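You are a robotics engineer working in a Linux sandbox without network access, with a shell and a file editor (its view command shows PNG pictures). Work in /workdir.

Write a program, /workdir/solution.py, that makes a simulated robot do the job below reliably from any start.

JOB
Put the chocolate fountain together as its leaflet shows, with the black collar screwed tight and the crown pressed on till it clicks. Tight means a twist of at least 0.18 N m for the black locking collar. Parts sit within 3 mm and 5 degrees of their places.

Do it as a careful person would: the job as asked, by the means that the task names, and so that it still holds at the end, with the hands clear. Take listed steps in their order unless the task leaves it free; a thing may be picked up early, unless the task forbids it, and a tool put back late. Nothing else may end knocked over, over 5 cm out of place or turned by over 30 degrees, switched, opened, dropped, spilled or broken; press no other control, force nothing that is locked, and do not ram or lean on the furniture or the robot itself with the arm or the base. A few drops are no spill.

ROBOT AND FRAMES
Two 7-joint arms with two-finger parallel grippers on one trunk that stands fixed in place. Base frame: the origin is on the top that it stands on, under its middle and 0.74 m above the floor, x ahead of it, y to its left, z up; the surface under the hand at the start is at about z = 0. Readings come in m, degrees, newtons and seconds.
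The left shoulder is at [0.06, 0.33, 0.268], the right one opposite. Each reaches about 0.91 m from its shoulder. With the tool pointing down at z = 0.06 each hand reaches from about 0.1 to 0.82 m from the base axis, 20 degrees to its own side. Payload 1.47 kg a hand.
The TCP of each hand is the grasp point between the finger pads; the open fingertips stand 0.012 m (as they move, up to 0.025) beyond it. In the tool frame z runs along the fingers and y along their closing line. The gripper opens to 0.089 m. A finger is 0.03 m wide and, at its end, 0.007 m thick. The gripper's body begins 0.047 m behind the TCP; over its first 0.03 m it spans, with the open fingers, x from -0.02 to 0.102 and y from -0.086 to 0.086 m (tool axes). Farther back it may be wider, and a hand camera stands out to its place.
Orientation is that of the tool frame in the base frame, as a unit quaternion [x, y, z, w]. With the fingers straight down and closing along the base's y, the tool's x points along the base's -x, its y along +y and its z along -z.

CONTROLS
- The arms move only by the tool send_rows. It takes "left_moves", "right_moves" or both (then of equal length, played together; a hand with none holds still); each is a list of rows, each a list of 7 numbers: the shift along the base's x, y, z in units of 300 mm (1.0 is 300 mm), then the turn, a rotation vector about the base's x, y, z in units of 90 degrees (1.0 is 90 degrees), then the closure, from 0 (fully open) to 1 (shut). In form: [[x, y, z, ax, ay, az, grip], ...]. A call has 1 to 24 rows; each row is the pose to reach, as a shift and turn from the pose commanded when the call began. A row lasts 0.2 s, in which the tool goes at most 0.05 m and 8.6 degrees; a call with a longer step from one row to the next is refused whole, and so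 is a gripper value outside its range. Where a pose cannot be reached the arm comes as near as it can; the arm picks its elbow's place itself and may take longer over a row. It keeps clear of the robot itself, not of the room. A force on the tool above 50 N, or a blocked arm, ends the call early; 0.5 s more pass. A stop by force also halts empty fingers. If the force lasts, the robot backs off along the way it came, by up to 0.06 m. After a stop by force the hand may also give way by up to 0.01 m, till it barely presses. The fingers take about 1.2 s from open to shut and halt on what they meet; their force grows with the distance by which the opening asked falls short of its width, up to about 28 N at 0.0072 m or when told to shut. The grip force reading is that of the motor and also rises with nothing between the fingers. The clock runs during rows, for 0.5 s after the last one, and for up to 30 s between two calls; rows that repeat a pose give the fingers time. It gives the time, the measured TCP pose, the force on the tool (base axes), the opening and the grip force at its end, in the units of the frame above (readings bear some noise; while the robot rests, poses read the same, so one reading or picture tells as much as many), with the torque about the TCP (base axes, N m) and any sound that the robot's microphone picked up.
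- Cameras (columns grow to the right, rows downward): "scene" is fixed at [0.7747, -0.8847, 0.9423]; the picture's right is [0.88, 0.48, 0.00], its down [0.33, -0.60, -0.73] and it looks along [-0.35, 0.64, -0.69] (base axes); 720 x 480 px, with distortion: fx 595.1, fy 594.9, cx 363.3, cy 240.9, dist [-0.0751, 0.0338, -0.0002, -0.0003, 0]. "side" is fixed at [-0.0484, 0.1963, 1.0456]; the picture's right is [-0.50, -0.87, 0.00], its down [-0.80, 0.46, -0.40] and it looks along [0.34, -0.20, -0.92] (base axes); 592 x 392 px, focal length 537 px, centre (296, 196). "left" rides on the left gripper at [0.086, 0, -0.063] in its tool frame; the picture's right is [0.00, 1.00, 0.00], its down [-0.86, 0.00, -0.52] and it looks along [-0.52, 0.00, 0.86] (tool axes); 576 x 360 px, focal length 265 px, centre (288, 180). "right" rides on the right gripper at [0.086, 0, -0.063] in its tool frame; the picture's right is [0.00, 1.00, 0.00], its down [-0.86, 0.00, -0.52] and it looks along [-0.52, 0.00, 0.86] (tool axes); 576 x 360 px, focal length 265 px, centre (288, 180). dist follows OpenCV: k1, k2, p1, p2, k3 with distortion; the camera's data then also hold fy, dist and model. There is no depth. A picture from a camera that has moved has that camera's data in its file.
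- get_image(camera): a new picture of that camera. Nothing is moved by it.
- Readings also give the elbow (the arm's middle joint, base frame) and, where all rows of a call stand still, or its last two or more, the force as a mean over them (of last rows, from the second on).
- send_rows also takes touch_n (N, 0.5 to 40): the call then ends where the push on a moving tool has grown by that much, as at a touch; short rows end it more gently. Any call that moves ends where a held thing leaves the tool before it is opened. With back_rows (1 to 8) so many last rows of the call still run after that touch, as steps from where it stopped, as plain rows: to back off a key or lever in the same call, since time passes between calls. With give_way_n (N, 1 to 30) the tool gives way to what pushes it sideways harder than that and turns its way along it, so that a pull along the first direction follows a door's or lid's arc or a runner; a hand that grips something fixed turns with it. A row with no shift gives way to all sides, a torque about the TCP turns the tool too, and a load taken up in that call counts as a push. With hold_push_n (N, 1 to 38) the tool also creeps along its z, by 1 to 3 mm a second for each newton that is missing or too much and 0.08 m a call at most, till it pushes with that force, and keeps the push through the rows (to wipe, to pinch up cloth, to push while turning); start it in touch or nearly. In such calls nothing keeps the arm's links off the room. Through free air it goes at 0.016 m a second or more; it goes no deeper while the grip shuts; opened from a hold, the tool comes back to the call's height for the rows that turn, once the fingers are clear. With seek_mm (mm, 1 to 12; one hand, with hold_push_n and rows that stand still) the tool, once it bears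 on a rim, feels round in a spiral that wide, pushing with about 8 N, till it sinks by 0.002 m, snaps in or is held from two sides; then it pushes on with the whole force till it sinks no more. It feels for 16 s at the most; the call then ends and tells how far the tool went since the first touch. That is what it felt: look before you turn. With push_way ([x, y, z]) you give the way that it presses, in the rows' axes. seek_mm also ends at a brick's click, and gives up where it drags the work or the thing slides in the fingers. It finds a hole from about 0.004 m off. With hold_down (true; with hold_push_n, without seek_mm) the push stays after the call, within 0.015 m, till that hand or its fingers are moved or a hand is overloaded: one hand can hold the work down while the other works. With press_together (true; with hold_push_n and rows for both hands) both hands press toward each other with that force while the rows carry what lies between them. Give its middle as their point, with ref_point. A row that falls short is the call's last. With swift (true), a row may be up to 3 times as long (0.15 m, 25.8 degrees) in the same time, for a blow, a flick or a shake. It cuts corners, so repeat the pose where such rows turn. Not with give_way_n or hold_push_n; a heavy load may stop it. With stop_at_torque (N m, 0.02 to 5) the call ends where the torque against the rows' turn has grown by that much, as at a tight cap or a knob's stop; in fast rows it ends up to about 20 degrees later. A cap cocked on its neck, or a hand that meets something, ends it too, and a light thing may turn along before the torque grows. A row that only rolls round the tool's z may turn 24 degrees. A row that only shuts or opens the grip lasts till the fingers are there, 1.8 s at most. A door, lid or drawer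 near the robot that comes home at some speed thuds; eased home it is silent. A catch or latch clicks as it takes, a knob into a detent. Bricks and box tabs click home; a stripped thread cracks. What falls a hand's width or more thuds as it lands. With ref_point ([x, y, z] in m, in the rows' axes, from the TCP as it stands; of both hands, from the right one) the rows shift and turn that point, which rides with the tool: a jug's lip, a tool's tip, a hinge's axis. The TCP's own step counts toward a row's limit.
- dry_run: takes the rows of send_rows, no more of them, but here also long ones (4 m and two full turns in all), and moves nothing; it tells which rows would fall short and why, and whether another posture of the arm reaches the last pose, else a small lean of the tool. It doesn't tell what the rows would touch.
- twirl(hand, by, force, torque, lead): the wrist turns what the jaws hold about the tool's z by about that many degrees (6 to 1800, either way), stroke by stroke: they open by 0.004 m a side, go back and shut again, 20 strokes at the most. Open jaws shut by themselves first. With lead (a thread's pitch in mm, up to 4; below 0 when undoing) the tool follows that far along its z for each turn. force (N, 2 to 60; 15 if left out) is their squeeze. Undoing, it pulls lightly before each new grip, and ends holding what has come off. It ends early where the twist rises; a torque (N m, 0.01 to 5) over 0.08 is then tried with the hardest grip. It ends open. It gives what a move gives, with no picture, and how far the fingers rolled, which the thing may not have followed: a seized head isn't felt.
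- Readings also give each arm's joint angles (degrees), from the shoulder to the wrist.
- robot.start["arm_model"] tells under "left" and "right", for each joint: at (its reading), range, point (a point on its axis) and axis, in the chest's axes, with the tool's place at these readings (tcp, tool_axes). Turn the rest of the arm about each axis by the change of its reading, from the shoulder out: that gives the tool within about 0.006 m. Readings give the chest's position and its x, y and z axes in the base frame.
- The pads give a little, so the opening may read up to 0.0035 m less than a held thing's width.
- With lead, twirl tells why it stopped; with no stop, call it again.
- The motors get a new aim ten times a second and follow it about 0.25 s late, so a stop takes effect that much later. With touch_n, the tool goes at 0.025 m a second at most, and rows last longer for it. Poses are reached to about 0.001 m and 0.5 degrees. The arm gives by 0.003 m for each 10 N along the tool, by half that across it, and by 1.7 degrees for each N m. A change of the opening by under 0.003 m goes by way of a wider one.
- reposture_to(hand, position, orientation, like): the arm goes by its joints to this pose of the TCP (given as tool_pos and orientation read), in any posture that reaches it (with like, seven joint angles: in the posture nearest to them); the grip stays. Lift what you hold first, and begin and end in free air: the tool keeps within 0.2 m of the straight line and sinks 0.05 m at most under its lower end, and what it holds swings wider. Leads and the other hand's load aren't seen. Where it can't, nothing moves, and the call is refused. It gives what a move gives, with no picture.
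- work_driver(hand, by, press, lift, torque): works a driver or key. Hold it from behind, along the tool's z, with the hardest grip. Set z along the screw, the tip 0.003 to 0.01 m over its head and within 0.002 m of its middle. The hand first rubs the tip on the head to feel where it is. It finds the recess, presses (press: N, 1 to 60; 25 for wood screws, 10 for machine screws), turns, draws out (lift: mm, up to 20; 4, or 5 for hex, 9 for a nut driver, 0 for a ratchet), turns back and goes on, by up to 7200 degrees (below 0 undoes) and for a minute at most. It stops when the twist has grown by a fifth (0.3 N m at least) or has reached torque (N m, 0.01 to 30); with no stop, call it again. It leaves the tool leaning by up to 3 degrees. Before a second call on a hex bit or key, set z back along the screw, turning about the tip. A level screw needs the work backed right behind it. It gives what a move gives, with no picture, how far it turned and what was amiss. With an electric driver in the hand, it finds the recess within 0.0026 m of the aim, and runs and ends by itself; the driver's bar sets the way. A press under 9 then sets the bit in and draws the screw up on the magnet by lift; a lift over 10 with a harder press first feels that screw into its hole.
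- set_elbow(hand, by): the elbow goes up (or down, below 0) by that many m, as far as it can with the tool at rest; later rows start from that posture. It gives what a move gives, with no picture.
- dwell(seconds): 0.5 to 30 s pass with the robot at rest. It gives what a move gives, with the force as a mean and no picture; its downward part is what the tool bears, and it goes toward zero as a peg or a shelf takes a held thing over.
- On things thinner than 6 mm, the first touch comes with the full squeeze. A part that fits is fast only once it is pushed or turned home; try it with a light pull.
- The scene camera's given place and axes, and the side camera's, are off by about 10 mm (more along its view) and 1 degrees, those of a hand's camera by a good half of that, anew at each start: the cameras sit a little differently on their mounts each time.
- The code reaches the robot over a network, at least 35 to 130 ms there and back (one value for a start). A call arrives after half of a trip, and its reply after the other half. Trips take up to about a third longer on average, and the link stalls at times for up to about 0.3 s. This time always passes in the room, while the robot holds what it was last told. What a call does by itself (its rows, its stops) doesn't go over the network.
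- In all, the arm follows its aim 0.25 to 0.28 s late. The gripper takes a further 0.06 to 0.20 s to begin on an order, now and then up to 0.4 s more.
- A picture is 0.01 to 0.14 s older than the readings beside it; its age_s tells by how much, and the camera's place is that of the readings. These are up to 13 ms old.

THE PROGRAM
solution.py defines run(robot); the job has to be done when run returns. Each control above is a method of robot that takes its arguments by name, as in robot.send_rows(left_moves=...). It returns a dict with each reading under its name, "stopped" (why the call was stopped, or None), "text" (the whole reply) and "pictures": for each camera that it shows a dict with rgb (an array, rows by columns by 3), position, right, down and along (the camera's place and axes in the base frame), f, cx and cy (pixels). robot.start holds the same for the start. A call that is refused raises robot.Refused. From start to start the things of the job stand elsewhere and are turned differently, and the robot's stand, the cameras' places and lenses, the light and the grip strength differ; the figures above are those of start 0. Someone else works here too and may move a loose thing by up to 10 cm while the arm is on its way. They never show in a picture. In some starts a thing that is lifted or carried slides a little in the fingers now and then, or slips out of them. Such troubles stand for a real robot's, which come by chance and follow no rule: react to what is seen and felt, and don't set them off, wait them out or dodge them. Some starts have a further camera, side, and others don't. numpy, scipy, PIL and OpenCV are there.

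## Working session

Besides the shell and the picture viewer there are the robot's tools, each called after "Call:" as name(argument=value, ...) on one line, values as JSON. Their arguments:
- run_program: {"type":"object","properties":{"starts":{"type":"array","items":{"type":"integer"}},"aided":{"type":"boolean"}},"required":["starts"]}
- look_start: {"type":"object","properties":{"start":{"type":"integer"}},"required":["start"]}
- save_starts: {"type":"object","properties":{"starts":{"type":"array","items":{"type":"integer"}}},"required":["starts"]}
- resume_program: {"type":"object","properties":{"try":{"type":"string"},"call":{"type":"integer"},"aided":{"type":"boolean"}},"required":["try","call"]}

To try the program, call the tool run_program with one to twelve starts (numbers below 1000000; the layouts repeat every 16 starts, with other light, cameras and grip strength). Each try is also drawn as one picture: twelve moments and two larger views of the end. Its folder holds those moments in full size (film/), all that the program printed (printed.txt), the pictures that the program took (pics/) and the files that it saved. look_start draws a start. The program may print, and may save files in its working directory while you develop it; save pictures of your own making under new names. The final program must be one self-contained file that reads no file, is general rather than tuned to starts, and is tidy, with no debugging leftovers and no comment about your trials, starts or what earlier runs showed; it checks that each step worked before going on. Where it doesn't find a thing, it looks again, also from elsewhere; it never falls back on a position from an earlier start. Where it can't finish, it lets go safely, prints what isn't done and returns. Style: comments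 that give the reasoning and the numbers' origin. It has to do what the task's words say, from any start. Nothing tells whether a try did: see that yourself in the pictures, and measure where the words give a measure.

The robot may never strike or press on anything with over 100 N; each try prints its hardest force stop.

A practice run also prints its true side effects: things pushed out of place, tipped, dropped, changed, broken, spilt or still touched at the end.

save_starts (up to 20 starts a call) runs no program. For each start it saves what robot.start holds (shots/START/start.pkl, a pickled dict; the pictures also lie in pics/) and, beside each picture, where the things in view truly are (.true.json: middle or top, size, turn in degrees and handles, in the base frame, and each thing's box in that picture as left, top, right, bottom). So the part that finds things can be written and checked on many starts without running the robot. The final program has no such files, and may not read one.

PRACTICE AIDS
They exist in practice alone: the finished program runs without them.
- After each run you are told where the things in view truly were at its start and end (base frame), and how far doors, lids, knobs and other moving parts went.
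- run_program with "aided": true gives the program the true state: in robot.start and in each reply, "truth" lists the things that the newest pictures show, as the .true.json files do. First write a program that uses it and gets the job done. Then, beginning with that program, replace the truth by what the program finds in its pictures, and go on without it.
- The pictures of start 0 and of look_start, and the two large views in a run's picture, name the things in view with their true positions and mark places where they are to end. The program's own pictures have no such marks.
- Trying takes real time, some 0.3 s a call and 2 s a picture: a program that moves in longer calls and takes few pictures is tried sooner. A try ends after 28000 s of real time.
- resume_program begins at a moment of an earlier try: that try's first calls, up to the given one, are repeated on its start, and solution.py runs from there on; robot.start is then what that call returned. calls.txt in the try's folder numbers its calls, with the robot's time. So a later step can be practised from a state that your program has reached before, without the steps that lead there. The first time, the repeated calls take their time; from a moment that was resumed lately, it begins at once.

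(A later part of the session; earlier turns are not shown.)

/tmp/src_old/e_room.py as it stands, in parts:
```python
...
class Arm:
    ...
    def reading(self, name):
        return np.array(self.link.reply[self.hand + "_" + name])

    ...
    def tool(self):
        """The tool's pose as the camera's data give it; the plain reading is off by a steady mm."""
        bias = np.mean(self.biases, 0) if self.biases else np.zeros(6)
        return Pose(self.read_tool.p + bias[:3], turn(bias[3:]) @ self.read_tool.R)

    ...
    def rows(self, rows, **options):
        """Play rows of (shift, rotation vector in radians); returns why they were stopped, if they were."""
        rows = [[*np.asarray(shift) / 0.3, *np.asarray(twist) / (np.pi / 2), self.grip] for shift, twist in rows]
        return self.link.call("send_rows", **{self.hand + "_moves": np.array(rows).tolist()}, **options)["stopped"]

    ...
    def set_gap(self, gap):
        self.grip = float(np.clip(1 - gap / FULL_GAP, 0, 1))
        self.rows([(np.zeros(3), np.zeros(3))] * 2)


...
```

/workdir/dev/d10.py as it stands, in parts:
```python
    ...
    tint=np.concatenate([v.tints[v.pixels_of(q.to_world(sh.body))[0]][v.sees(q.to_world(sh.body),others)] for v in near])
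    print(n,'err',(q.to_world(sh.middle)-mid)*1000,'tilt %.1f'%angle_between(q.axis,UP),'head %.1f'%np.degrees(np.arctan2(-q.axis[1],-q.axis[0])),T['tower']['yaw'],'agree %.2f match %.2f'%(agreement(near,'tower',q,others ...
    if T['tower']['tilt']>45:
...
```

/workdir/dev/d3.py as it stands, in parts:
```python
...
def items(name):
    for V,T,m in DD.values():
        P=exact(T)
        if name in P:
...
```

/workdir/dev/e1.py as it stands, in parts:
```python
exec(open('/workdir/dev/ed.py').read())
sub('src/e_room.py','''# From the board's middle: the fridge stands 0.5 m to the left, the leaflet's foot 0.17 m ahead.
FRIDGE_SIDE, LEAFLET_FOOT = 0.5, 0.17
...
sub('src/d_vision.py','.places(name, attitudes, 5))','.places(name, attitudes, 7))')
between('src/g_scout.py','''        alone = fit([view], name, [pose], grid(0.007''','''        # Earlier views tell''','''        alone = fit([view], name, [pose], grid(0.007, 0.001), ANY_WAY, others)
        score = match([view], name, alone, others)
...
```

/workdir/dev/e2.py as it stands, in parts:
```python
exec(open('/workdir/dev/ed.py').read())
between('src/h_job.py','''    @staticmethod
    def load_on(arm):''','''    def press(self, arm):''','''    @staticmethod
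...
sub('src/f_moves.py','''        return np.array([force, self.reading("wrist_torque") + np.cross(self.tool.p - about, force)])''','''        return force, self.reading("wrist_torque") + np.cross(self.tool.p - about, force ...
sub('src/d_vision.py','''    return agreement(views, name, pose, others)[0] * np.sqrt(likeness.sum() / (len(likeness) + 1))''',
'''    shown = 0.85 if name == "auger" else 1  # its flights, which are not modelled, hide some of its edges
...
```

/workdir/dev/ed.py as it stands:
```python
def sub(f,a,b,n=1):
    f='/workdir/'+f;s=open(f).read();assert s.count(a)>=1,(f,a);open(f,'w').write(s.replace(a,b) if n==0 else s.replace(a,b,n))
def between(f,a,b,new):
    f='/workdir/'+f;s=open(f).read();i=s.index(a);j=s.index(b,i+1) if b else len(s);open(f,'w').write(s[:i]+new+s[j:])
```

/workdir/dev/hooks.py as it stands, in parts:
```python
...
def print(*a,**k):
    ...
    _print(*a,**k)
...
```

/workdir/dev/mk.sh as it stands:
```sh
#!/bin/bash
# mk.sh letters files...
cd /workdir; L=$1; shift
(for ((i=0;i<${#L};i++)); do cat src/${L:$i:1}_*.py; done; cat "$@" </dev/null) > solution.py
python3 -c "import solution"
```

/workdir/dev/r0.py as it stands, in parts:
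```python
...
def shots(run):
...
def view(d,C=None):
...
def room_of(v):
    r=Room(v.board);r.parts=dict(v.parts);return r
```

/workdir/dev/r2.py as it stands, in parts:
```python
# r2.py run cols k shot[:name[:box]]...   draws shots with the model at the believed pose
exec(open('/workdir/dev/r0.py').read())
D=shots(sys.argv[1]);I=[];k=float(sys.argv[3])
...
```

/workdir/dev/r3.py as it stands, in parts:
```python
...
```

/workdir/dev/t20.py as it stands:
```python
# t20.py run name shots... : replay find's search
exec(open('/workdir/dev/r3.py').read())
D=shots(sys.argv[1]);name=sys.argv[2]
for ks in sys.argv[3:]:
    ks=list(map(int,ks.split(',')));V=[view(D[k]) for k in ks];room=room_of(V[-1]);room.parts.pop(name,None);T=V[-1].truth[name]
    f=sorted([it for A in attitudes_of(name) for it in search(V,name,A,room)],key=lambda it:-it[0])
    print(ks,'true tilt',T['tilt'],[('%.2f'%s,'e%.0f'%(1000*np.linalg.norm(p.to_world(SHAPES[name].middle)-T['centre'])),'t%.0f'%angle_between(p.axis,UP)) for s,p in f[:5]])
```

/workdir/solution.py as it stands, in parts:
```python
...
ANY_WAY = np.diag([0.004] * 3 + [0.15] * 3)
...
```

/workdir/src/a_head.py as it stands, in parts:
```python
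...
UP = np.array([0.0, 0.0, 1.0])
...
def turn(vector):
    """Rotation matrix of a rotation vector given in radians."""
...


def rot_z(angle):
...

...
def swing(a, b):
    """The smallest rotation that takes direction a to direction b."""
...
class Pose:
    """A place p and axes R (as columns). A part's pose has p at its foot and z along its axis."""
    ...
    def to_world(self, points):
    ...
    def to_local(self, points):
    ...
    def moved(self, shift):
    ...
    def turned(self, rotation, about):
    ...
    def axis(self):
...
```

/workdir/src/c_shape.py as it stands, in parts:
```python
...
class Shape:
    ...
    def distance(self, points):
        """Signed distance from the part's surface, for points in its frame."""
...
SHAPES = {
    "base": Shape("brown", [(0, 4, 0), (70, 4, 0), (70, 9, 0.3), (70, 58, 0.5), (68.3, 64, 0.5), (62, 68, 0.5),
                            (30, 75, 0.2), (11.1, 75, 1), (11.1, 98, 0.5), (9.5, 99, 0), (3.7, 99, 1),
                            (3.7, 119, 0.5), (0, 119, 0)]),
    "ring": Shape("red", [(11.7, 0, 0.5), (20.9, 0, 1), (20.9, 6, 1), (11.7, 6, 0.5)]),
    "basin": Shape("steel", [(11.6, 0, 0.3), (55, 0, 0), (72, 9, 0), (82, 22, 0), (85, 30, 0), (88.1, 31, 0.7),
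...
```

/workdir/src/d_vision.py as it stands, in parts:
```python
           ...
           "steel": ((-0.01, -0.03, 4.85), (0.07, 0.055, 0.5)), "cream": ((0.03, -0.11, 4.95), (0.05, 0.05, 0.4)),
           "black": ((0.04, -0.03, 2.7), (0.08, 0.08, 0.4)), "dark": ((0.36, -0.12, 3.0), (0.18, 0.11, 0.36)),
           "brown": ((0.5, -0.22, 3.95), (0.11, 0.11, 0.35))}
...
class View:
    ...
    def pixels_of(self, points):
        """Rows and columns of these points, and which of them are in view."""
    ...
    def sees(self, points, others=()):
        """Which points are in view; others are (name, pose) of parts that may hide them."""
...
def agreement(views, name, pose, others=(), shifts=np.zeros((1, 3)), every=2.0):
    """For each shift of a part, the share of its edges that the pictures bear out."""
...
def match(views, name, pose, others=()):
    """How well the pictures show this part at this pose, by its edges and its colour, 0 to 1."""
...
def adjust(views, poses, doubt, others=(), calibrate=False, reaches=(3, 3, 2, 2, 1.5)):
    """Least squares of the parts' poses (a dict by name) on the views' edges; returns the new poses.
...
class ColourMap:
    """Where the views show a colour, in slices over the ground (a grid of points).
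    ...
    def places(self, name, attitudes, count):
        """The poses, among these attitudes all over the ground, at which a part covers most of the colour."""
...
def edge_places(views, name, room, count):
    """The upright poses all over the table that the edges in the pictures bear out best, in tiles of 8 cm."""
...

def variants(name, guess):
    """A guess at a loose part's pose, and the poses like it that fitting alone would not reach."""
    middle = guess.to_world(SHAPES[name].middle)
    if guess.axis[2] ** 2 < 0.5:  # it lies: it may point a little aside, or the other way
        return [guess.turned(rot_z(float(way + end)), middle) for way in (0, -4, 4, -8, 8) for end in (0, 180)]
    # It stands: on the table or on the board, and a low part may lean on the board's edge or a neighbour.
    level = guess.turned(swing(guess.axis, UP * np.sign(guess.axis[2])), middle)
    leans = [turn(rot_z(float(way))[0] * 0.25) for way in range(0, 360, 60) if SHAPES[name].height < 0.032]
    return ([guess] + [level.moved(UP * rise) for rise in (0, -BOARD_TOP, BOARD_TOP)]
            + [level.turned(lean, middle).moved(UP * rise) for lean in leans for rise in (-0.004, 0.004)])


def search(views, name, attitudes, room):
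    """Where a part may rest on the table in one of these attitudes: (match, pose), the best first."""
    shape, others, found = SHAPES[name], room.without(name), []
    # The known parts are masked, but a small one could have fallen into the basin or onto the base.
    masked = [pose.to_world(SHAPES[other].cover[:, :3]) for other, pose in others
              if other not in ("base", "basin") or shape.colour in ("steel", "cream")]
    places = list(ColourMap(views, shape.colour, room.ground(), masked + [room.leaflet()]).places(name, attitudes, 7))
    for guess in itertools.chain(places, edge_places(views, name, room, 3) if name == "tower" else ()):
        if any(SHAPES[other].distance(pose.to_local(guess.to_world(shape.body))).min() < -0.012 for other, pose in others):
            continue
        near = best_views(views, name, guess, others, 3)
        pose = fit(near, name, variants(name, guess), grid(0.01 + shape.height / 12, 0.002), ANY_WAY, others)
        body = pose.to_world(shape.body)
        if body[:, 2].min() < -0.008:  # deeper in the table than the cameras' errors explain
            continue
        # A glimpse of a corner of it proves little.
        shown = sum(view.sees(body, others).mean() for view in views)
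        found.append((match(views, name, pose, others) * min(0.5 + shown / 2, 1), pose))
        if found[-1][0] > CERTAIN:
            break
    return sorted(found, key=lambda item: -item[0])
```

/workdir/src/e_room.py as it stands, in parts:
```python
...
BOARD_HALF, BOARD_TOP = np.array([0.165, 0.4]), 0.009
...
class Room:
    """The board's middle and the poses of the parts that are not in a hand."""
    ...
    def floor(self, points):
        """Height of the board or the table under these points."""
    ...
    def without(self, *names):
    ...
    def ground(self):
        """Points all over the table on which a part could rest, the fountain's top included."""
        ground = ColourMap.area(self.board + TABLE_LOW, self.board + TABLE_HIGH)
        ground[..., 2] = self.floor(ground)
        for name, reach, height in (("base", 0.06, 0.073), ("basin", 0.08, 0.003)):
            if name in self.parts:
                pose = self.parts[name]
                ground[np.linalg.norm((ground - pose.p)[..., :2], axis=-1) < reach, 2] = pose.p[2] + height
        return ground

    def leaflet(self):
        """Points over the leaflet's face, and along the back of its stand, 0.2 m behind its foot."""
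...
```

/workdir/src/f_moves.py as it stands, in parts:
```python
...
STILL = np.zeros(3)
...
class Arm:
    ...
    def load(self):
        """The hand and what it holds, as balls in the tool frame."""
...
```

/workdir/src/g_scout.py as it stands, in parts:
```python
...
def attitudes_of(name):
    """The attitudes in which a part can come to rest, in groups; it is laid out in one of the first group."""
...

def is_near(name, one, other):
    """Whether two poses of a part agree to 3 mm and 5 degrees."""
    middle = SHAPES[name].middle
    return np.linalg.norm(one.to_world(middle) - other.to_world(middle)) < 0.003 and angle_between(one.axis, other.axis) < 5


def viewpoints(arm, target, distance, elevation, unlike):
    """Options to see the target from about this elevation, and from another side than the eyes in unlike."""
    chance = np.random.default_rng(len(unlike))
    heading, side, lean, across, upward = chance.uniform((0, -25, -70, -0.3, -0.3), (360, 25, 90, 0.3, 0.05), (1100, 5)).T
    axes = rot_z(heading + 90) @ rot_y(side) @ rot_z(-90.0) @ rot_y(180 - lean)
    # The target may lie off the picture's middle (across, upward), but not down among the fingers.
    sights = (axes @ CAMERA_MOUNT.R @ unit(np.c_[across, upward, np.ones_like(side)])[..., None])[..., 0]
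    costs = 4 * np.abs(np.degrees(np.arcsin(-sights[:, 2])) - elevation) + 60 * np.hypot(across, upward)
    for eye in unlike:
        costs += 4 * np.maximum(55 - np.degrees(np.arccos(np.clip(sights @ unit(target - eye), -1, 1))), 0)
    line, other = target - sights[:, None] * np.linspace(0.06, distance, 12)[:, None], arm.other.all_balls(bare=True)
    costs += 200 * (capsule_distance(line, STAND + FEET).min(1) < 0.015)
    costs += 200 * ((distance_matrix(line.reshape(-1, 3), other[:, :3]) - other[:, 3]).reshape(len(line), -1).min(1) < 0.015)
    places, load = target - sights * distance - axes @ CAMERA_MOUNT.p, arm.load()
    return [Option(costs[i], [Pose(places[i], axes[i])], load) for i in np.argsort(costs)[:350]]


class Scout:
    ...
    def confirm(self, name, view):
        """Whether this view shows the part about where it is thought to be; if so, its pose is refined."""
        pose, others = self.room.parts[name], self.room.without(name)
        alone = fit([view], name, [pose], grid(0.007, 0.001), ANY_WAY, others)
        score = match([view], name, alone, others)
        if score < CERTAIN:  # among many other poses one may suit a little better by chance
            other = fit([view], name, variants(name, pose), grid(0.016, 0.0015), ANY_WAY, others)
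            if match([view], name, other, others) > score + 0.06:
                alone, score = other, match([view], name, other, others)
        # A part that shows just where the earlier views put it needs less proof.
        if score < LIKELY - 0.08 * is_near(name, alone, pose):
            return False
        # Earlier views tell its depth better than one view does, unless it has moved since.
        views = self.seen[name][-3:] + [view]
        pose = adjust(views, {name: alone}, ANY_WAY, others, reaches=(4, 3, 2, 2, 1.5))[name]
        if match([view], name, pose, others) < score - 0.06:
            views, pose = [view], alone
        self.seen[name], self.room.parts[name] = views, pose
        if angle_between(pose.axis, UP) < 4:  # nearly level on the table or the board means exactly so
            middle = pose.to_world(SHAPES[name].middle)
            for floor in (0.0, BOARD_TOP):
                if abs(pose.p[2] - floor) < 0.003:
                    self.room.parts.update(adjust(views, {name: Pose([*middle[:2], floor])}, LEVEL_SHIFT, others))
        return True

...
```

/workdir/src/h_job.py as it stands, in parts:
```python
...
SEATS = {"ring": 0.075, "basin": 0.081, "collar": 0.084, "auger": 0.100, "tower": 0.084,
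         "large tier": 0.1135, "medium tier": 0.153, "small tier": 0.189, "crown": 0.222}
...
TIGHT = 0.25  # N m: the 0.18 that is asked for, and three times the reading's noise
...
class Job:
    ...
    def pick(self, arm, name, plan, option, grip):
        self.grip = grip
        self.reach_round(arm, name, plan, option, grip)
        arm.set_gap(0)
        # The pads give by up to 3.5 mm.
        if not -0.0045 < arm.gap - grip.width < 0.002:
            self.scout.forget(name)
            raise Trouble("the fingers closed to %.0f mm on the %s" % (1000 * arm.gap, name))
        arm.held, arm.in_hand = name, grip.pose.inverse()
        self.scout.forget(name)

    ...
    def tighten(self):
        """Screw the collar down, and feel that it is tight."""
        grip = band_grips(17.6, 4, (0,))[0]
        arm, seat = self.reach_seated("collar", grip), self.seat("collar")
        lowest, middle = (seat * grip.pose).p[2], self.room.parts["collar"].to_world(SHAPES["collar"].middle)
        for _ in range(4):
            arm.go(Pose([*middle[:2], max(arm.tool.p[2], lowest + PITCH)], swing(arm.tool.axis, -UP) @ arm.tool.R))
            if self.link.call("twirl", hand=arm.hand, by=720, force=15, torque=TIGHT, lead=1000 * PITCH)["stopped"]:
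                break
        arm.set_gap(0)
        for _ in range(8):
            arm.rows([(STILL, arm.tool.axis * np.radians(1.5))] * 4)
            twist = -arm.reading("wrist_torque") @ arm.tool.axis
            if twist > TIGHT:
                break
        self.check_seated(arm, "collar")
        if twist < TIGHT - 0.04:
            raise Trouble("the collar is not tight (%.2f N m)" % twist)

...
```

```bash
cd /workdir; cat > dev/tw.py <<'E'
import sys,re,glob,pickle,numpy as np
for d in sorted(sum([glob.glob('/workdir/runs/%s_start*'%r) for r in sys.argv[1:]],[])):
    try: L=open(d+'/log.txt').read().split('\n');D=pickle.load(open(d+'/shots.pkl','rb'))
    except OSError: continue
    s='';on=False
    for l in L:
        if 'twirl' in l:
            on=True;m=re.search(r"rolled': ([\d.]+)",l);s+=' [%s]'%(m.group(1) if m else '?')
        elif on and 'send_rows' in l:
            s+=' %s'%re.findall(r'-?[\d.]+',l.split(' T ')[1])[2]
        elif on and 'track' in l: on=False
    y=[x['truth']['base']['yaw'] for x in D if 'base' in x['truth']]
    print(d.split('/')[-1],s,'| base yaw',y[0] if y else None,'->',y[-1] if y else None)
E
python3 dev/tw.py 020 021 022 023 024 025; cat runs/023_start*/printed.txt | head -30
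```

```text
020_start1  | base yaw -90.0 -> -90.0
020_start2  | base yaw -90.0 -> -90.0
020_start3  [720.0] [367.0] 19. 34. | base yaw -90.0 -> -90.0
020_start6  [720.0] [393.0] 19. 31. | base yaw -90.0 -> -92.0
020_start7  [720.0] [344.0] 16. 36. | base yaw -90.0 -> -90.0
020_start8  [720.0] [368.0] 21. 24. 39. | base yaw -90.0 -> -89.0
022_start1  [720.0] [358.0] 23. 36. | base yaw -90.0 -> -92.0
022_start10  [720.0] [368.0] 33. | base yaw -90.0 -> -90.0
022_start14  [720.0] [365.0] 17. 21. 24. 20. 39. | base yaw -90.0 -> -90.0
022_start2  [720.0] [418.0] 24. 30. | base yaw -90.0 -> -90.0
022_start3  [720.0] 0. [367.0] -6. 32. 0. 0. | base yaw -90.0 -> -90.0
022_start4  [720.0] [367.0] 16. 33. | base yaw -90.0 -> -94.0
022_start5  [720.0] [368.0] 15. 20. 39. | base yaw -90.0 -> -90.0
022_start9  [720.0] [343.0] 24. 29. | base yaw -90.0 -> -89.0
023_start16  [720.0] [343.0] 29. | base yaw -90.0 -> -90.0
023_start17  [720.0] [368.0] 22. 17. 34. | base yaw -90.0 -> -94.0
023_start22  [720.0] [373.0] 14. 23. 22. 51. | base yaw -90.0 -> -91.0
023_start23  [720.0] [367.0] 31. | base yaw -90.0 -> -91.0
023_start24  [720.0] [374.0] 16. 28. | base yaw -90.0 -> -90.0
023_start27  [720.0] 0. [377.0] -3. 11. 19. 13. 24. 22. 27. 1. -4. | base yaw -90.0 -> -90.0
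023_start28  [720.0] [367.0] 22. 22. 20. 15. 45. | base yaw -90.0 -> -92.0
023_start29  [720.0] [373.0] 20. 13. 21. 31. | base yaw -90.0 -> -90.0
023_start30  [720.0] [375.0] 17. 21. 22. 42. | base yaw -90.0 -> -90.0
023_start31  [720.0] 3. [364.0] -10. 18. 35. 3. 0. | base yaw -90.0 -> -90.0
024_start32  [720.0] [367.0] 18. 21. 22. 37. | base yaw -90.0 -> -94.0
024_start34  [720.0] [367.0] 25. | base yaw -90.0 -> -93.0
024_start35  [720.0] [343.0] 20. 22. 40. | base yaw -90.0 -> -90.0
024_start36  [720.0] [365.0] 20. 28. | base yaw -90.0 -> -90.0
024_start37  [720.0] [357.0] 33. | base yaw -90.0 -> -91.0
024_start41  [720.0] [343.0] 33. | base yaw -90.0 -> -93.0
024_start42  [720.0] [344.0] 16. 25. | base yaw -90.0 -> -92.0
024_start44  [720.0] [343.0] 28. | base yaw -90.0 -> -90.0
025_start36  | base yaw -90.0 -> -90.0
025_start38  [720.0] [374.0] 13. 25. 23. 19. 24. 18. 16. [0.0] 21. 23. 30. | base yaw -90.0 -> -93.0
025_start39  [720.0] [368.0] 21. 28. | base yaw -90.0 -> -90.0
025_start40  [720.0] [367.0] 15. 26. | base yaw -90.0 -> -93.0
025_start43  [720.0] [364.0] 26. | base yaw -90.0 -> -88.0
025_start45  [720.0] [367.0] 32. | base yaw -90.0 -> -92.0
025_start46  | base yaw -90.0 -> -90.0
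025_start47  [720.0] [377.0] 14. 20. 26. | base yaw -90.0 -> -90.0
While fitting the medium tier: the part slipped out of the fingers.
The fountain is put together: the collar is tight and the crown has clicked.
The fountain is put together: the collar is tight and the crown has clicked.
The fountain is put together: the collar is tight and the crown has clicked.
The fountain is put together: the collar is tight and the crown has clicked.
While fitting the basin: the part slipped out of the fingers.
The fountain is put together: the collar is tight and the crown has clicked.
While fitting the small tier: the part slipped out of the fingers.
While fitting the small tier: the part slipped out of the fingers.
The fountain is put together: the collar is tight and the crown has clicked.
The fountain is put together: the collar is tight and the crown has clicked.
The fountain is put together: the collar is tight and the crown has clicked.
The fountain is put together: the collar is tight and the crown has clicked.
The fountain is put together: the collar is tight and the crown has clicked.
```

```bash
cd /workdir; python3 - <<'E'
exec(open('/workdir/dev/ed.py').read())
sub('src/e_room.py','''        for name, reach, height in (("base", 0.06, 0.073), ("basin", 0.08, 0.003)):
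            if name in self.parts:
                pose = self.parts[name]
                ground[np.linalg.norm((ground - pose.p)[..., :2], axis=-1) < reach, 2] = pose.p[2] + height
        return ground
''','''        for name, reach, height in (("base", 0.06, 0.073), ("basin", 0.08, self.basin_level())):
            if name in self.parts:
                pose = self.parts[name]
                ground[np.linalg.norm((ground - pose.p)[..., :2], axis=-1) < reach, 2] = pose.p[2] + height
        return ground

    def basin_level(self):
        """How high over the basin's foot a part can lie in it: the large tier leaves only a slot of 2 cm."""
        return 0.028 if "large tier" in self.mounted else 0.003

    def sunk(self, name, pose):
        """How deep a part at this pose would be sunk into the table, the board or the basin."""
        points = pose.to_world(SHAPES[name].cover[:, :3])
        depths = self.floor(points) - points[:, 2]
        if "basin" in self.mounted:
            x, y, z = self.parts["basin"].to_local(points).T
            depths = np.where((np.hypot(x, y) < 0.08) & (z > 0), self.basin_level() - z, depths)
        return np.percentile(depths, 90)  # the board's edge is known only to a few mm
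''')
sub('src/d_vision.py','''def variants(name, guess):''','''def variants(name, guess, room):''')
sub('src/d_vision.py','''    return ([guess] + [level.moved(UP * rise) for rise in (0, -BOARD_TOP, BOARD_TOP)]
            + [level.turned(lean, middle).moved(UP * rise) for lean in leans for rise in (-0.004, 0.004)])
''','''    poses = ([level.moved(UP * rise) for rise in (0, -BOARD_TOP, BOARD_TOP)]
             + [level.turned(lean, middle).moved(UP * rise) for lean in leans for rise in (-0.004, 0.004)])
    return [guess] + [pose for pose in poses if room.sunk(name, pose) < 0.005]
''')
sub('src/d_vision.py','variants(name, guess), grid','variants(name, guess, room), grid')
sub('src/g_scout.py','variants(name, pose), grid','variants(name, pose, self.room), grid')
sub('src/d_vision.py','''        body = pose.to_world(shape.body)
        if body[:, 2].min() < -0.008:  # deeper in the table than the cameras' errors explain
            continue
        # A glimpse of a corner of it proves little.
        shown = sum(view.sees(body, others).mean() for view in views)
''','''        if room.sunk(name, pose) > 0.012:  # deeper than the cameras' errors explain
            continue
        # A glimpse of a corner of it proves little.
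        shown = sum(view.sees(pose.to_world(shape.body), others).mean() for view in views)
''')
sub('src/h_job.py','''        arm.set_gap(0)
        for _ in range(8):
            arm.rows([(STILL, arm.tool.axis * np.radians(1.5))] * 4)
            twist = -arm.reading("wrist_torque") @ arm.tool.axis
''','''        arm.set_gap(0)
        twist = 0.0
        for _ in range(8):
            arm.rows([(STILL, arm.tool.axis * np.radians(1.5))] * 4)
            twist = max(twist, -arm.reading("wrist_torque") @ arm.tool.axis)
''')
sub('src/h_job.py','if twist < TIGHT - 0.04:','if twist < TIGHT - 0.03:')
E
dev/mk.sh abcdefgh dev/hooks.py; python3 dev/t20.py 025_start45 crown 71,72 74,75 79,80 91,92 95,96; cat dev/t25.py; cat dev/par.sh
```

```text
[71, 72] true tilt 73 [('0.38', 'e139', 't76'), ('0.34', 'e3', 't73'), ('0.28', 'e19', 't163'), ('0.26', 'e9', 't14'), ('0.24', 'e235', 't75')]
[74, 75] true tilt 73 [('0.45', 'e176', 't64'), ('0.44', 'e167', 't66'), ('0.33', 'e112', 't80'), ('0.32', 'e118', 't76'), ('0.31', 'e213', 't76')]
[79, 80] true tilt 73 [('0.41', 'e187', 't72'), ('0.34', 'e111', 't76'), ('0.27', 'e15', 't2'), ('0.26', 'e104', 't164'), ('0.24', 'e210', 't18')]
[91, 92] true tilt 73 [('0.56', 'e1', 't73'), ('0.35', 'e26', 't164'), ('0.32', 'e34', 't165'), ('0.30', 'e18', 't15'), ('0.25', 'e192', 't167')]
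[95, 96] true tilt 104 [('0.45', 'e153', 't71'), ('0.34', 'e154', 't83'), ('0.27', 'e207', 't76'), ('0.15', 'e143', 't162'), ('0.03', 'e152', 't73')]
# replay the survey's search on all recorded starts: rank of the true candidate, its score, and the best wrong score
exec(open('/workdir/dev/r3.py').read())
runs={}
for f in sorted(glob.glob('/workdir/runs/*/shots.pkl')): runs[int(f.split('/')[-2].split('start')[1])]=f.split('/')[-2]
keys=sorted(runs)[int(sys.argv[1])::int(sys.argv[2])] if len(sys.argv)<4 else map(int,sys.argv[3:])
for key in keys:
    D=shots(runs[key])
    if len(D)<13: continue
    job,v=job_at(D,12);V=[view(d,v.mounts) for d in D[:12]];room=job.room;T=D[11]['truth'];room.parts={'base':room.parts['base']};out=[];t0=time.time()
    if 'balance' in globals(): balance(V[:6],room.board)
    real=ColourMap.places
    for n in SEARCH_ORDER:
        P=[]
        def places(s,*a): P.extend(real(s,*a));return P
        ColourMap.places=places
        f=search(V,n,attitudes_of(n)[0],room);ColourMap.places=real
        E=lambda p:np.linalg.norm(p.to_world(SHAPES[n].middle)-T[n]['centre'])*1000
        rank=[i for i,p in enumerate(P) if E(p)<22];good=[s for s,p in f if E(p)<5];bad=[s for s,p in f if E(p)>=5]
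        out.append('%s %s %s%s'%(n[:3],rank[0] if rank else '-','%.2f'%good[0] if good else 'MISS%s'%((f[0][1].to_world(SHAPES[n].middle)-T[n]['centre'])*1000).round() if f else 'NONE','(%.2f)'%bad[0] if bad and bad[0]>.35 else ''))
        room.parts[n]=true_pose(n,T[n]) if not good else [p for s,p in f if E(p)<5][0]
    print(key,' | '.join(out),'%.0fs'%(time.time()-t0),flush=True)
#!/bin/bash
# par.sh script list1 list2
export OMP_NUM_THREADS=1 OPENBLAS_NUM_THREADS=1
cd /workdir; python3 $1 $2 > /tmp/a.txt 2>&1 & python3 $1 $3 > /tmp/b.txt 2>&1; wait; cat /tmp/a.txt /tmp/b.txt
```

```bash
cd /workdir; python3 - <<'E'
exec(open('/workdir/dev/ed.py').read())
sub('dev/r0.py','r=Room(v.board);r.parts=dict(v.parts);return r','''r=Room(v.board);r.parts=dict(v.parts)
    if 'base' in r.parts: r.mounted+=[n for n in SEATS if n in r.parts and np.linalg.norm(r.parts[n].p-r.parts['base'].p-UP*SEATS[n])<.003]
    return r''')
E
python3 dev/t20.py 025_start45 crown 71,72 74,75 79,80 91,92 95,96; cat dev/r2.py; python3 dev/r2.py 025_start45 2 2 71: 72: 74: 75:
```

```text
[71, 72] true tilt 73 [('0.34', 'e3', 't73'), ('0.28', 'e19', 't163'), ('0.26', 'e9', 't14'), ('0.25', 'e30', 't162'), ('0.25', 'e237', 't75')]
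[74, 75] true tilt 73 [('0.39', 'e169', 't75'), ('0.35', 'e2', 't75'), ('0.32', 'e153', 't74'), ('0.30', 'e222', 't76'), ('0.27', 'e12', 't6')]
[79, 80] true tilt 73 [('0.33', 'e232', 't77'), ('0.27', 'e220', 't74'), ('0.26', 'e155', 't77'), ('0.25', 'e189', 't76'), ('0.21', 'e210', 't74')]
[91, 92] true tilt 73 [('0.56', 'e1', 't73'), ('0.35', 'e26', 't164'), ('0.32', 'e34', 't165'), ('0.30', 'e18', 't15'), ('0.30', 'e8', 't18')]
[95, 96] true tilt 104 [('0.31', 'e162', 't71'), ('0.30', 'e163', 't72'), ('0.27', 'e197', 't75'), ('0.26', 'e171', 't77'), ('0.14', 'e158', 't177')]
# r2.py run cols k shot[:name[:box]]...   draws shots with the model at the believed pose
exec(open('/workdir/dev/r0.py').read())
D=shots(sys.argv[1]);I=[];k=float(sys.argv[3])
for a in sys.argv[4:]:
    a=a.split(':');v=view(D[int(a[0])]);P=dict(v.parts)
    if v.held: P[v.held]=v.tool*v.in_hand
    tr=[Trace.of_part(v,n,P[n],[it for it in P.items() if it[0]!=n],every=5) for n in (a[1].split(',') if len(a)>1 and a[1] else []) if n in P]
    im=draw(v,tr,box=(576,360),k=int(k),gam=.8) if k>1 else draw(v,tr,k=1,gam=.8)
    im=np.ascontiguousarray(im[::-1,::-1]);cv2.putText(im,a[0],(4,14),0,.5,(0,255,255),1);I.append(im)
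sheet(I,int(sys.argv[2]))Traceback (most recent call last):
  File "/workdir/dev/r2.py", line 8, in <module>
    im=draw(v,tr,box=(576,360),k=int(k),gam=.8) if k>1 else draw(v,tr,k=1,gam=.8)
       ~~~~^^^^^^^^^^^^^^^^^^^^^^^^^^^^^^^^^^^^
  File "<string>", line 18, in draw
    return umr_maximum(a, axis, None, out, keepdims, initial, where)
ValueError: zero-size array to reduction operation maximum which has no identity
```

```bash
cd /workdir; python3 dev/r2.py 025_start45 2 1 71 72 74 75
```

```text
(no output)
```

View /workdir/dev/v.png

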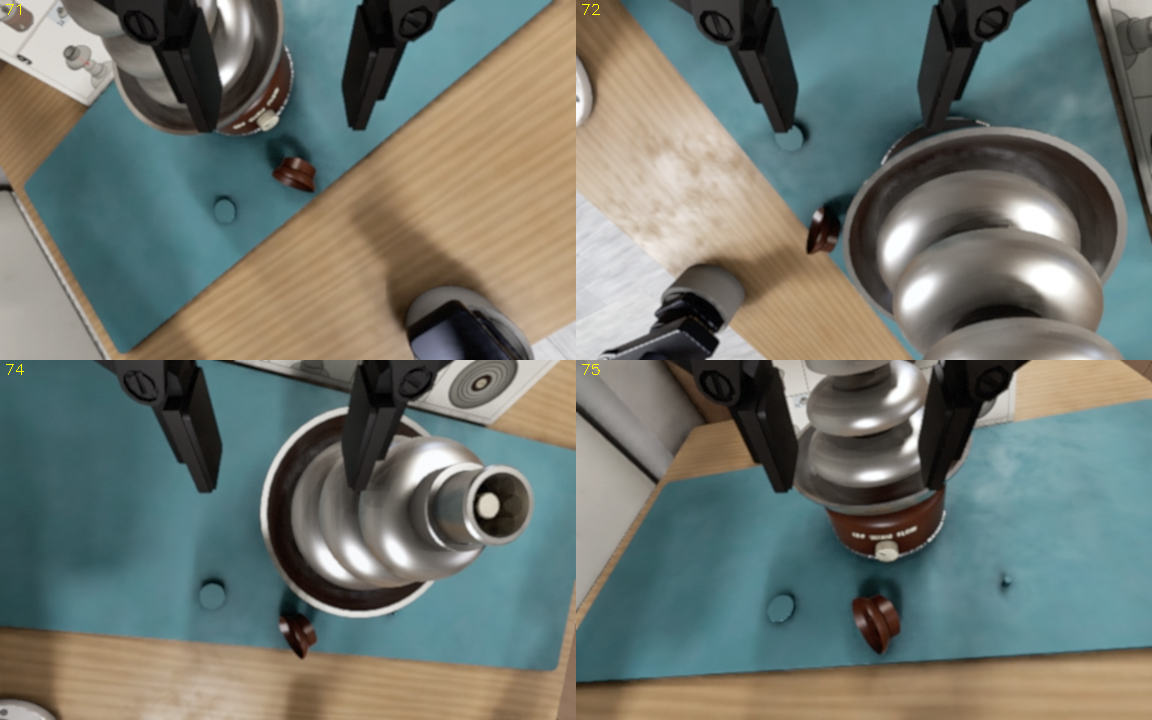

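```bash
cd /workdir; cat > dev/t26.py <<'E'
exec(open('/workdir/dev/r3.py').read())
np.set_printoptions(precision=2,suppress=True)
name=sys.argv[1]
for run in sys.argv[2:]:
  D=shots(run);best=None
  for k in range(len(D)):
    d=D[k];T=d['truth'].get(name)
    if not T or name not in d['parts'] or d['held']: continue
    p=Pose(*d['parts'][name])
    if np.linalg.norm(p.to_world(SHAPES[name].middle)-T['centre'])>.0025 or not 40<T['tilt']<140: continue
    for j in range(len(D)):
      U=D[j]['truth'].get(name)
      if not U or np.linalg.norm(np.subtract(U['centre'],T['centre']))>.001 or (run,j) in globals().setdefault('done',set()): continue
      done.add((run,j));v=view(D[j]);o=room_of(v).without(name);body=p.to_world(SHAPES[name].body);s=v.sees(body,o)
      if s.mean()<.6: continue
      q=adjust([v],{name:p},ANY_WAY,o)[name]
      t=(v.tints[v.pixels_of(body)[0]]-v.camera.cast)[s]
      print(run,j,'dist %.2f'%np.linalg.norm(v.eye.p-p.p),'agree %.2f match %.2f'%(agreement([v],name,q,o)[0],match([v],name,q,o)),np.percentile(t,[15,50,85],axis=0).T.round(2).tolist())
E
python3 dev/t26.py crown 025_start45 025_start38 025_start43 | sed 's/\(\.[0-9][0-9]\)[0-9]*/\1/g'; cat dev/t21.py
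```

```text
025_start45 70 dist 0.17 agree 0.85 match 0.74 [[0.05, 0.34, 0.61], [-0.19, -0.09, -0.01], [2.77, 3.09, 3.53]]
025_start45 71 dist 0.31 agree 0.65 match 0.43 [[0.29, 0.61, 0.69], [-0.4, -0.23, -0.11], [3.07, 3.5, 3.96]]
025_start45 72 dist 0.31 agree 0.67 match 0.52 [[0.09, 0.36, 0.53], [-0.25, -0.13, -0.01], [2.55, 3.35, 4.01]]
025_start45 73 dist 0.33 agree 0.67 match 0.53 [[0.11, 0.4, 0.51], [-0.25, -0.11, -0.02], [2.59, 3.39, 3.93]]
025_start45 74 dist 0.34 agree 0.66 match 0.52 [[0.19, 0.41, 0.6], [-0.25, -0.11, -0.04], [2.66, 3.49, 3.99]]
025_start45 75 dist 0.26 agree 0.68 match 0.45 [[0.3, 0.61, 0.71], [-0.38, -0.25, -0.11], [3.13, 3.43, 3.88]]
025_start45 78 dist 0.30 agree 0.60 match 0.51 [[0.23, 0.41, 0.58], [-0.22, -0.13, -0.01], [2.64, 3.02, 3.96]]
025_start45 79 dist 0.35 agree 0.64 match 0.47 [[0.09, 0.41, 0.63], [-0.32, -0.15, -0.07], [2.83, 3.58, 3.99]]
025_start45 80 dist 0.25 agree 0.68 match 0.48 [[0.38, 0.56, 0.7], [-0.36, -0.23, -0.12], [3.02, 3.42, 3.91]]
025_start45 85 dist 0.39 agree 0.69 match 0.51 [[0.37, 0.58, 0.68], [-0.36, -0.25, -0.14], [3.15, 3.37, 3.77]]
025_start45 86 dist 0.35 agree 0.70 match 0.57 [[0.07, 0.44, 0.58], [-0.26, -0.1, -0.0], [2.56, 3.23, 3.77]]
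025_start45 87 dist 0.53 agree 0.70 match 0.52 [[-0.01, 0.24, 0.4], [-0.15, -0.06, 0.04], [2.67, 3.47, 4.01]]
025_start45 89 dist 0.37 agree 0.61 match 0.44 [[0.06, 0.45, 0.62], [-0.34, -0.22, -0.08], [3.14, 3.55, 4.04]]
025_start45 92 dist 0.33 agree 0.75 match 0.58 [[0.05, 0.29, 0.45], [-0.18, -0.07, 0.01], [2.51, 2.91, 4.07]]
025_start45 93 dist 0.20 agree 0.66 match 0.48 [[0.17, 0.61, 0.69], [-0.41, -0.24, -0.05], [2.76, 3.33, 3.61]]
025_start45 94 dist 0.18 agree 0.84 match 0.72 [[0.09, 0.32, 0.6], [-0.19, -0.11, -0.02], [2.84, 3.14, 3.72]]
025_start38 69 dist 0.16 agree 0.75 match 0.49 [[-0.25, 0.19, 0.38], [-0.15, -0.07, 0.04], [3.0, 3.79, 4.34]]
025_start38 70 dist 0.29 agree 0.74 match 0.57 [[0.34, 0.53, 0.6], [-0.28, -0.2, -0.11], [3.18, 3.59, 3.98]]
025_start38 71 dist 0.30 agree 0.68 match 0.52 [[0.02, 0.33, 0.53], [-0.19, -0.07, 0.0], [2.72, 3.14, 4.48]]
025_start38 72 dist 0.19 agree 0.69 match 0.54 [[0.22, 0.37, 0.61], [-0.21, -0.13, -0.04], [2.8, 3.19, 4.19]]
025_start38 73 dist 0.17 agree 0.80 match 0.50 [[0.33, 0.58, 0.74], [-0.5, -0.29, -0.08], [3.19, 3.55, 3.81]]
025_start43 51 dist 0.15 agree 0.75 match 0.64 [[0.11, 0.44, 0.57], [-0.19, -0.09, -0.0], [2.63, 3.06, 3.72]]
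025_start43 52 dist 0.30 agree 0.67 match 0.48 [[0.08, 0.3, 0.53], [-0.15, -0.06, 0.02], [2.93, 3.82, 4.63]]
025_start43 53 dist 0.30 agree 0.76 match 0.63 [[0.11, 0.41, 0.62], [-0.18, -0.11, 0.04], [2.98, 3.33, 4.05]]
025_start43 54 dist 0.21 agree 0.76 match 0.61 [[0.09, 0.5, 0.7], [-0.23, -0.16, 0.02], [2.87, 3.19, 3.91]]
025_start43 55 dist 0.16 agree 0.76 match 0.63 [[0.11, 0.49, 0.65], [-0.22, -0.12, 0.01], [2.76, 3.24, 3.75]]
# t21.py run name shots: colour and match at the true pose
exec(open('/workdir/dev/r3.py').read())
D=shots(sys.argv[1]);name=sys.argv[2];m=cams(D[min(14,len(D)-1)])
for k in map(int,sys.argv[3:]):
    v=view(D[k],m);T=v.truth.get(name)
    if not T: continue
    p=true_pose(name,T);room=room_of(v);o=room.without(name);b=p.to_world(SHAPES[name].body);s=v.sees(b,o);px=v.pixels_of(b)[0]
    if s.any(): print(k,v.hand,T['centre'],'seen',s.sum(),'tint',np.median(v.tints[px][s],0).round(2),'like %.2f'%v.likeness(px,SHAPES[name].colour)[s].mean(),'agree %.2f'%agreement([v],name,p,o,grid(.003,.001)).max())
```

```bash
cd /workdir; python3 - <<'E'
exec(open('/workdir/dev/ed.py').read())
between('src/d_vision.py','def variants(','def search(','''def variants(name, guess, room):
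    """A guess at a loose part's pose, and the poses like it that fitting alone would not reach."""
    middle, is_low = guess.to_world(SHAPES[name].middle), SHAPES[name].height < 0.035
    if guess.axis[2] ** 2 < 0.5:  # it lies: a long part may point a little aside or the other way, a low one any way
        ways = range(0, 180, 12) if is_low else (0, -4, 4, -8, 8)
        return [guess.turned(rot_z(float(way + end)), middle) for way in ways for end in (0, 180)]
    # It stands: on the table or on the board, and a low part may lean on the board's edge or a neighbour.
    level = guess.turned(swing(guess.axis, UP * np.sign(guess.axis[2])), middle)
    leans = [turn(rot_z(float(way))[0] * 0.25) for way in range(0, 360, 60) if is_low]
    poses = ([level.moved(UP * rise) for rise in (0, -BOARD_TOP, BOARD_TOP)]
             + [level.turned(lean, middle).moved(UP * rise) for lean in leans for rise in (-0.004, 0.004)])
    return [guess] + [pose for pose in poses if room.sunk(name, pose) < 0.005]


''')
sub('src/d_vision.py','"dark": ((0.36, -0.12, 3.0), (0.18, 0.11, 0.36))','"dark": ((0.4, -0.14, 3.15), (0.19, 0.11, 0.38))')
E
dev/mk.sh abcdefgh dev/hooks.py; python3 dev/t20.py 025_start45 crown 71,72 74,75 79,80 91,92 95,96;  python3 dev/t20.py 025_start38 crown 70,71;  python3 dev/t20.py 025_start43 crown 52,53; dev/par.sh dev/t25.py "0 2" "1 2" | grep -o "^[0-9]* \|[a-z]* [-0-9] MISS[^|]*\|[a-z]* . NONE\|cro [^|]*" | tr '\n' ' '
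```

```text
[71, 72] true tilt 73 [('0.54', 'e2', 't74'), ('0.29', 'e19', 't163'), ('0.28', 'e8', 't14'), ('0.23', 'e29', 't166'), ('0.21', 'e23', 't21')]
[74, 75] true tilt 73 [('0.56', 'e2', 't75'), ('0.31', 'e222', 't76'), ('0.30', 'e228', 't74'), ('0.28', 'e16', 't18'), ('0.26', 'e19', 't160')]
[79, 80] true tilt 73 [('0.33', 'e233', 't75'), ('0.30', 'e149', 't78'), ('0.29', 'e15', 't2'), ('0.27', 'e221', 't75'), ('0.26', 'e188', 't77')]
[91, 92] true tilt 73 [('0.60', 'e2', 't73'), ('0.35', 'e26', 't164'), ('0.32', 'e34', 't165'), ('0.30', 'e18', 't15'), ('0.29', 'e7', 't164')]
[95, 96] true tilt 104 [('0.32', 'e14', 't13'), ('0.31', 'e14', 't160'), ('0.30', 'e160', 't71'), ('0.28', 'e197', 't75'), ('0.26', 'e171', 't76')]
[70, 71] true tilt 73 [('0.60', 'e1', 't74'), ('0.29', 'e14', 't5'), ('0.28', 'e12', 't166'), ('0.28', 'e16', 't12'), ('0.26', 'e16', 't164')]
[52, 53] true tilt 73 [('0.59', 'e1', 't73'), ('0.42', 'e8', 't20'), ('0.36', 'e13', 't23'), ('0.32', 'e10', 't167'), ('0.22', 'e163', 't75')]
0  cro 0 0.63  2  cro 0 0.62  4  cro 0 0.61  6  cro 0 0.59  8  cro 0 0.62  10  cro 0 0.62  16  cro 0 0.59  22  cro 0 0.59  24  cro 0 0.58  28  cro 0 0.69  30  cro 0 0.58  32  cro 0 0.63  35  cro 0 0.56  37  cro 0 0.65  39  cro 0 0.61  41  cro 0 0.66  43  cro 0 0.66  45  cro 0 0.60  47  cro 0 0.61  1  cro 0 0.64  3  cro 0 0.62  5  lar 0 MISS[-1. -1. -5.](0.70)  cro 0 0.62  7  cro 0 0.61  9  cro 0 0.66  14  cro 0 0.61  17  cro 0 0.64  23  cro 0 0.64  27  cro 0 0.66  29  cro 0 0.64  31  cro 0 0.66  34  cro 0 0.59  36  cro 0 0.60  col 0 MISS[1. 0. 6.](0.43) 21s 38  sma 0 MISS[ 1.  0. -5.](0.61)  cro 0 0.62  40  cro 0 0.60  42  cro 0 0.66  44  cro 0 0.62  46  cro 0 0.53  
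```

```bash
cd /workdir; cat > dev/t27.py <<'E'
exec(open('/workdir/dev/r3.py').read())
D=shots(sys.argv[1]);name=sys.argv[2];shape=SHAPES[name]
for ks in sys.argv[3:]:
    ks=list(map(int,ks.split(',')));V=[view(D[k]) for k in ks];room=room_of(V[-1]);room.parts.pop(name,None);T=V[-1].truth[name];others=room.without(name)
    masked = [pose.to_world(SHAPES[other].cover[:, :3]) for other, pose in others if other not in ("base", "basin") or shape.colour in ("steel", "cream")]
    for A in attitudes_of(name):
        P=list(ColourMap(V, shape.colour, room.ground(), masked + [room.leaflet()]).places(name, A, 25))
        print(ks,[int(1000*np.linalg.norm(p.to_world(shape.middle)-T['centre'])) for p in P])
E
python3 dev/t27.py 025_start45 crown 79,80 95,96 71,72
```

```text
[79, 80] [222, 227, 195, 74, 242, 14, 96, 226, 257, 267, 58, 263, 171, 239, 125, 33, 229, 198, 221, 232, 21, 177, 238, 20, 131]
[79, 80] [248, 229, 249, 216, 241, 196, 149, 243, 239, 135, 7, 170, 226, 238, 22, 217, 130, 223, 55, 38, 78, 238, 262, 23, 210]
[79, 80] [239, 213, 198, 91, 235, 20, 69, 260, 241, 177, 116, 223, 257, 59, 181, 235, 14, 209, 262, 141, 42, 22, 133, 256, 223]
[95, 96] [200, 151, 179, 126, 225, 175, 16, 196, 169, 105, 251, 221, 98, 258, 151, 245, 170, 247, 185, 204, 143, 222, 207, 158, 229]
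[95, 96] [181, 211, 205, 169, 158, 155, 152, 207, 238, 234, 187, 184, 166, 6, 257, 190, 127, 220, 178, 138, 225, 95, 263, 25, 258]
[95, 96] [200, 145, 174, 226, 175, 16, 160, 199, 178, 98, 254, 224, 153, 207, 185, 250, 151, 149, 162, 225, 204, 92, 127, 181, 247]
[71, 72] [270, 229, 251, 285, 10, 26, 180, 226, 61, 29, 262, 294, 279, 144, 212, 221, 74, 97, 39, 70, 297, 128, 247, 175, 34]
[71, 72] [259, 242, 274, 3, 248, 276, 201, 237, 153, 139, 22, 226, 128, 49, 42, 25, 174, 65, 93, 289, 253, 178, 182, 29, 225]
[71, 72] [264, 245, 274, 10, 224, 29, 180, 274, 257, 226, 144, 290, 55, 32, 26, 290, 205, 218, 74, 75, 171, 121, 28, 93, 192]
```

```bash
cd /workdir; python3 - <<'E'
exec(open('/workdir/dev/ed.py').read())
between('src/d_vision.py','def search(','''        if any(SHAPES[other].distance(''','''def guesses_for(views, name, attitudes, room):
    """Yields poses at which the views suggest a part; the leaflet and the known parts are masked."""
    colour, ground = SHAPES[name].colour, room.ground()
    clouds = {other: pose.to_world(SHAPES[other].cover[:, :3]) for other, pose in room.without(name)}
    yield from ColourMap(views, colour, ground, [room.leaflet(), *clouds.values()]).places(name, attitudes, 7)
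    if colour not in ("steel", "cream"):  # it stands out from the basin and the base, so it may be seen in or on them
        masked = [cloud for other, cloud in clouds.items() if other not in ("base", "basin")]
        yield from ColourMap(views, colour, ground, [room.leaflet(), *masked]).places(name, attitudes, 5)
    if name == "tower":
        yield from edge_places(views, name, room, 3)


def search(views, name, attitudes, room):
    """Where a part may rest on the table in one of these attitudes: (match, pose), the best first."""
    shape, others, found = SHAPES[name], room.without(name), []
    for guess in guesses_for(views, name, attitudes, room):
''')
E
dev/mk.sh abcdefgh dev/hooks.py; python3 dev/t20.py 025_start45 crown 71,72 74,75 79,80 91,92 95,96;  python3 dev/t20.py 025_start38 crown 70,71;  python3 dev/t20.py 025_start43 crown 52,53; dev/par.sh dev/t25.py "0 2" "1 2" | grep -o "^[0-9]* \|[a-z]* [-0-9] MISS[^|]*\|[a-z]* . NONE\|[a-z]* [1-9] 0[^|]*" | tr '\n' ' '
```

```text
[71, 72] true tilt 73 [('0.54', 'e2', 't74'), ('0.29', 'e19', 't163'), ('0.29', 'e19', 't163'), ('0.28', 'e8', 't14'), ('0.28', 'e8', 't14')]
[74, 75] true tilt 73 [('0.56', 'e2', 't75'), ('0.28', 'e16', 't18'), ('0.28', 'e16', 't18'), ('0.26', 'e19', 't160'), ('0.26', 'e19', 't160')]
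[79, 80] true tilt 73 [('0.55', 'e3', 't74'), ('0.27', 'e18', 't163'), ('0.26', 'e14', 't164'), ('0.25', 'e13', 't3'), ('0.22', 'e12', 't12')]
[91, 92] true tilt 73 [('0.60', 'e2', 't73'), ('0.35', 'e26', 't164'), ('0.35', 'e26', 't164'), ('0.32', 'e34', 't165'), ('0.32', 'e34', 't165')]
[95, 96] true tilt 104 [('0.35', 'e9', 't75'), ('0.34', 'e143', 't79'), ('0.33', 'e145', 't81'), ('0.33', 'e153', 't16'), ('0.32', 'e14', 't13')]
[70, 71] true tilt 73 [('0.60', 'e1', 't74'), ('0.33', 'e16', 't169'), ('0.29', 'e14', 't5'), ('0.29', 'e14', 't5'), ('0.29', 'e8', 't166')]
[52, 53] true tilt 73 [('0.59', 'e1', 't73'), ('0.42', 'e8', 't20'), ('0.42', 'e8', 't20'), ('0.36', 'e13', 't23'), ('0.36', 'e13', 't23')]
0  2  4  tow 1 0.56  6  8  10  16  22  24  28  30  tow 1 0.56  32  35  37  tow 1 0.59  39  41  43  45  47  1  3  5  lar 0 MISS[-1. -1. -5.](0.70)  7  9  14  tow 2 0.61  17  23  27  29  31  34  36  col 0 MISS[1. 0. 6.](0.43) 17s 38  sma 0 MISS[ 1.  0. -5.](0.61)  40  42  44  46  
```

```bash
cd /workdir; python3 - <<'E'
exec(open('/workdir/dev/ed.py').read())
between('src/d_vision.py','def guesses_for(','def search(','''def guesses_for(views, name, attitudes, room):
    """Yields poses at which the views suggest a part; the leaflet and the known parts are masked."""
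    colour, ground = SHAPES[name].colour, room.ground()
    clouds = {other: pose.to_world(SHAPES[other].cover[:, :3]) for other, pose in room.without(name)}
    plain = list(ColourMap(views, colour, ground, [room.leaflet(), *clouds.values()]).places(name, attitudes, 7))
    yield from plain
    if colour not in ("steel", "cream"):  # it stands out from the basin and the base, so it may be seen in or on them
        masked = [cloud for other, cloud in clouds.items() if other not in ("base", "basin")]
        for guess in ColourMap(views, colour, ground, [room.leaflet(), *masked]).places(name, attitudes, 6):
            if not any(is_near(name, guess, other) for other in plain):
                yield guess
    if name == "tower":
        yield from edge_places(views, name, room, 3)


''')
s=open('src/g_scout.py').read();i=s.index('def is_near(');j=s.index('def viewpoints(');f=s[i:j];open('src/g_scout.py','w').write(s[:i]+s[j:])
sub('src/d_vision.py','def variants(',f+'def variants(')
E
dev/mk.sh abcdefgh dev/hooks.py; python3 dev/t20.py 025_start45 crown 71,72 95,96
```

```text
[71, 72] true tilt 73 [('0.54', 'e2', 't74'), ('0.29', 'e19', 't163'), ('0.28', 'e8', 't14'), ('0.27', 'e22', 't163'), ('0.25', 'e31', 't163')]
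[95, 96] true tilt 104 [('0.35', 'e9', 't75'), ('0.34', 'e143', 't79'), ('0.33', 'e145', 't81'), ('0.33', 'e153', 't16'), ('0.32', 'e14', 't13')]
```

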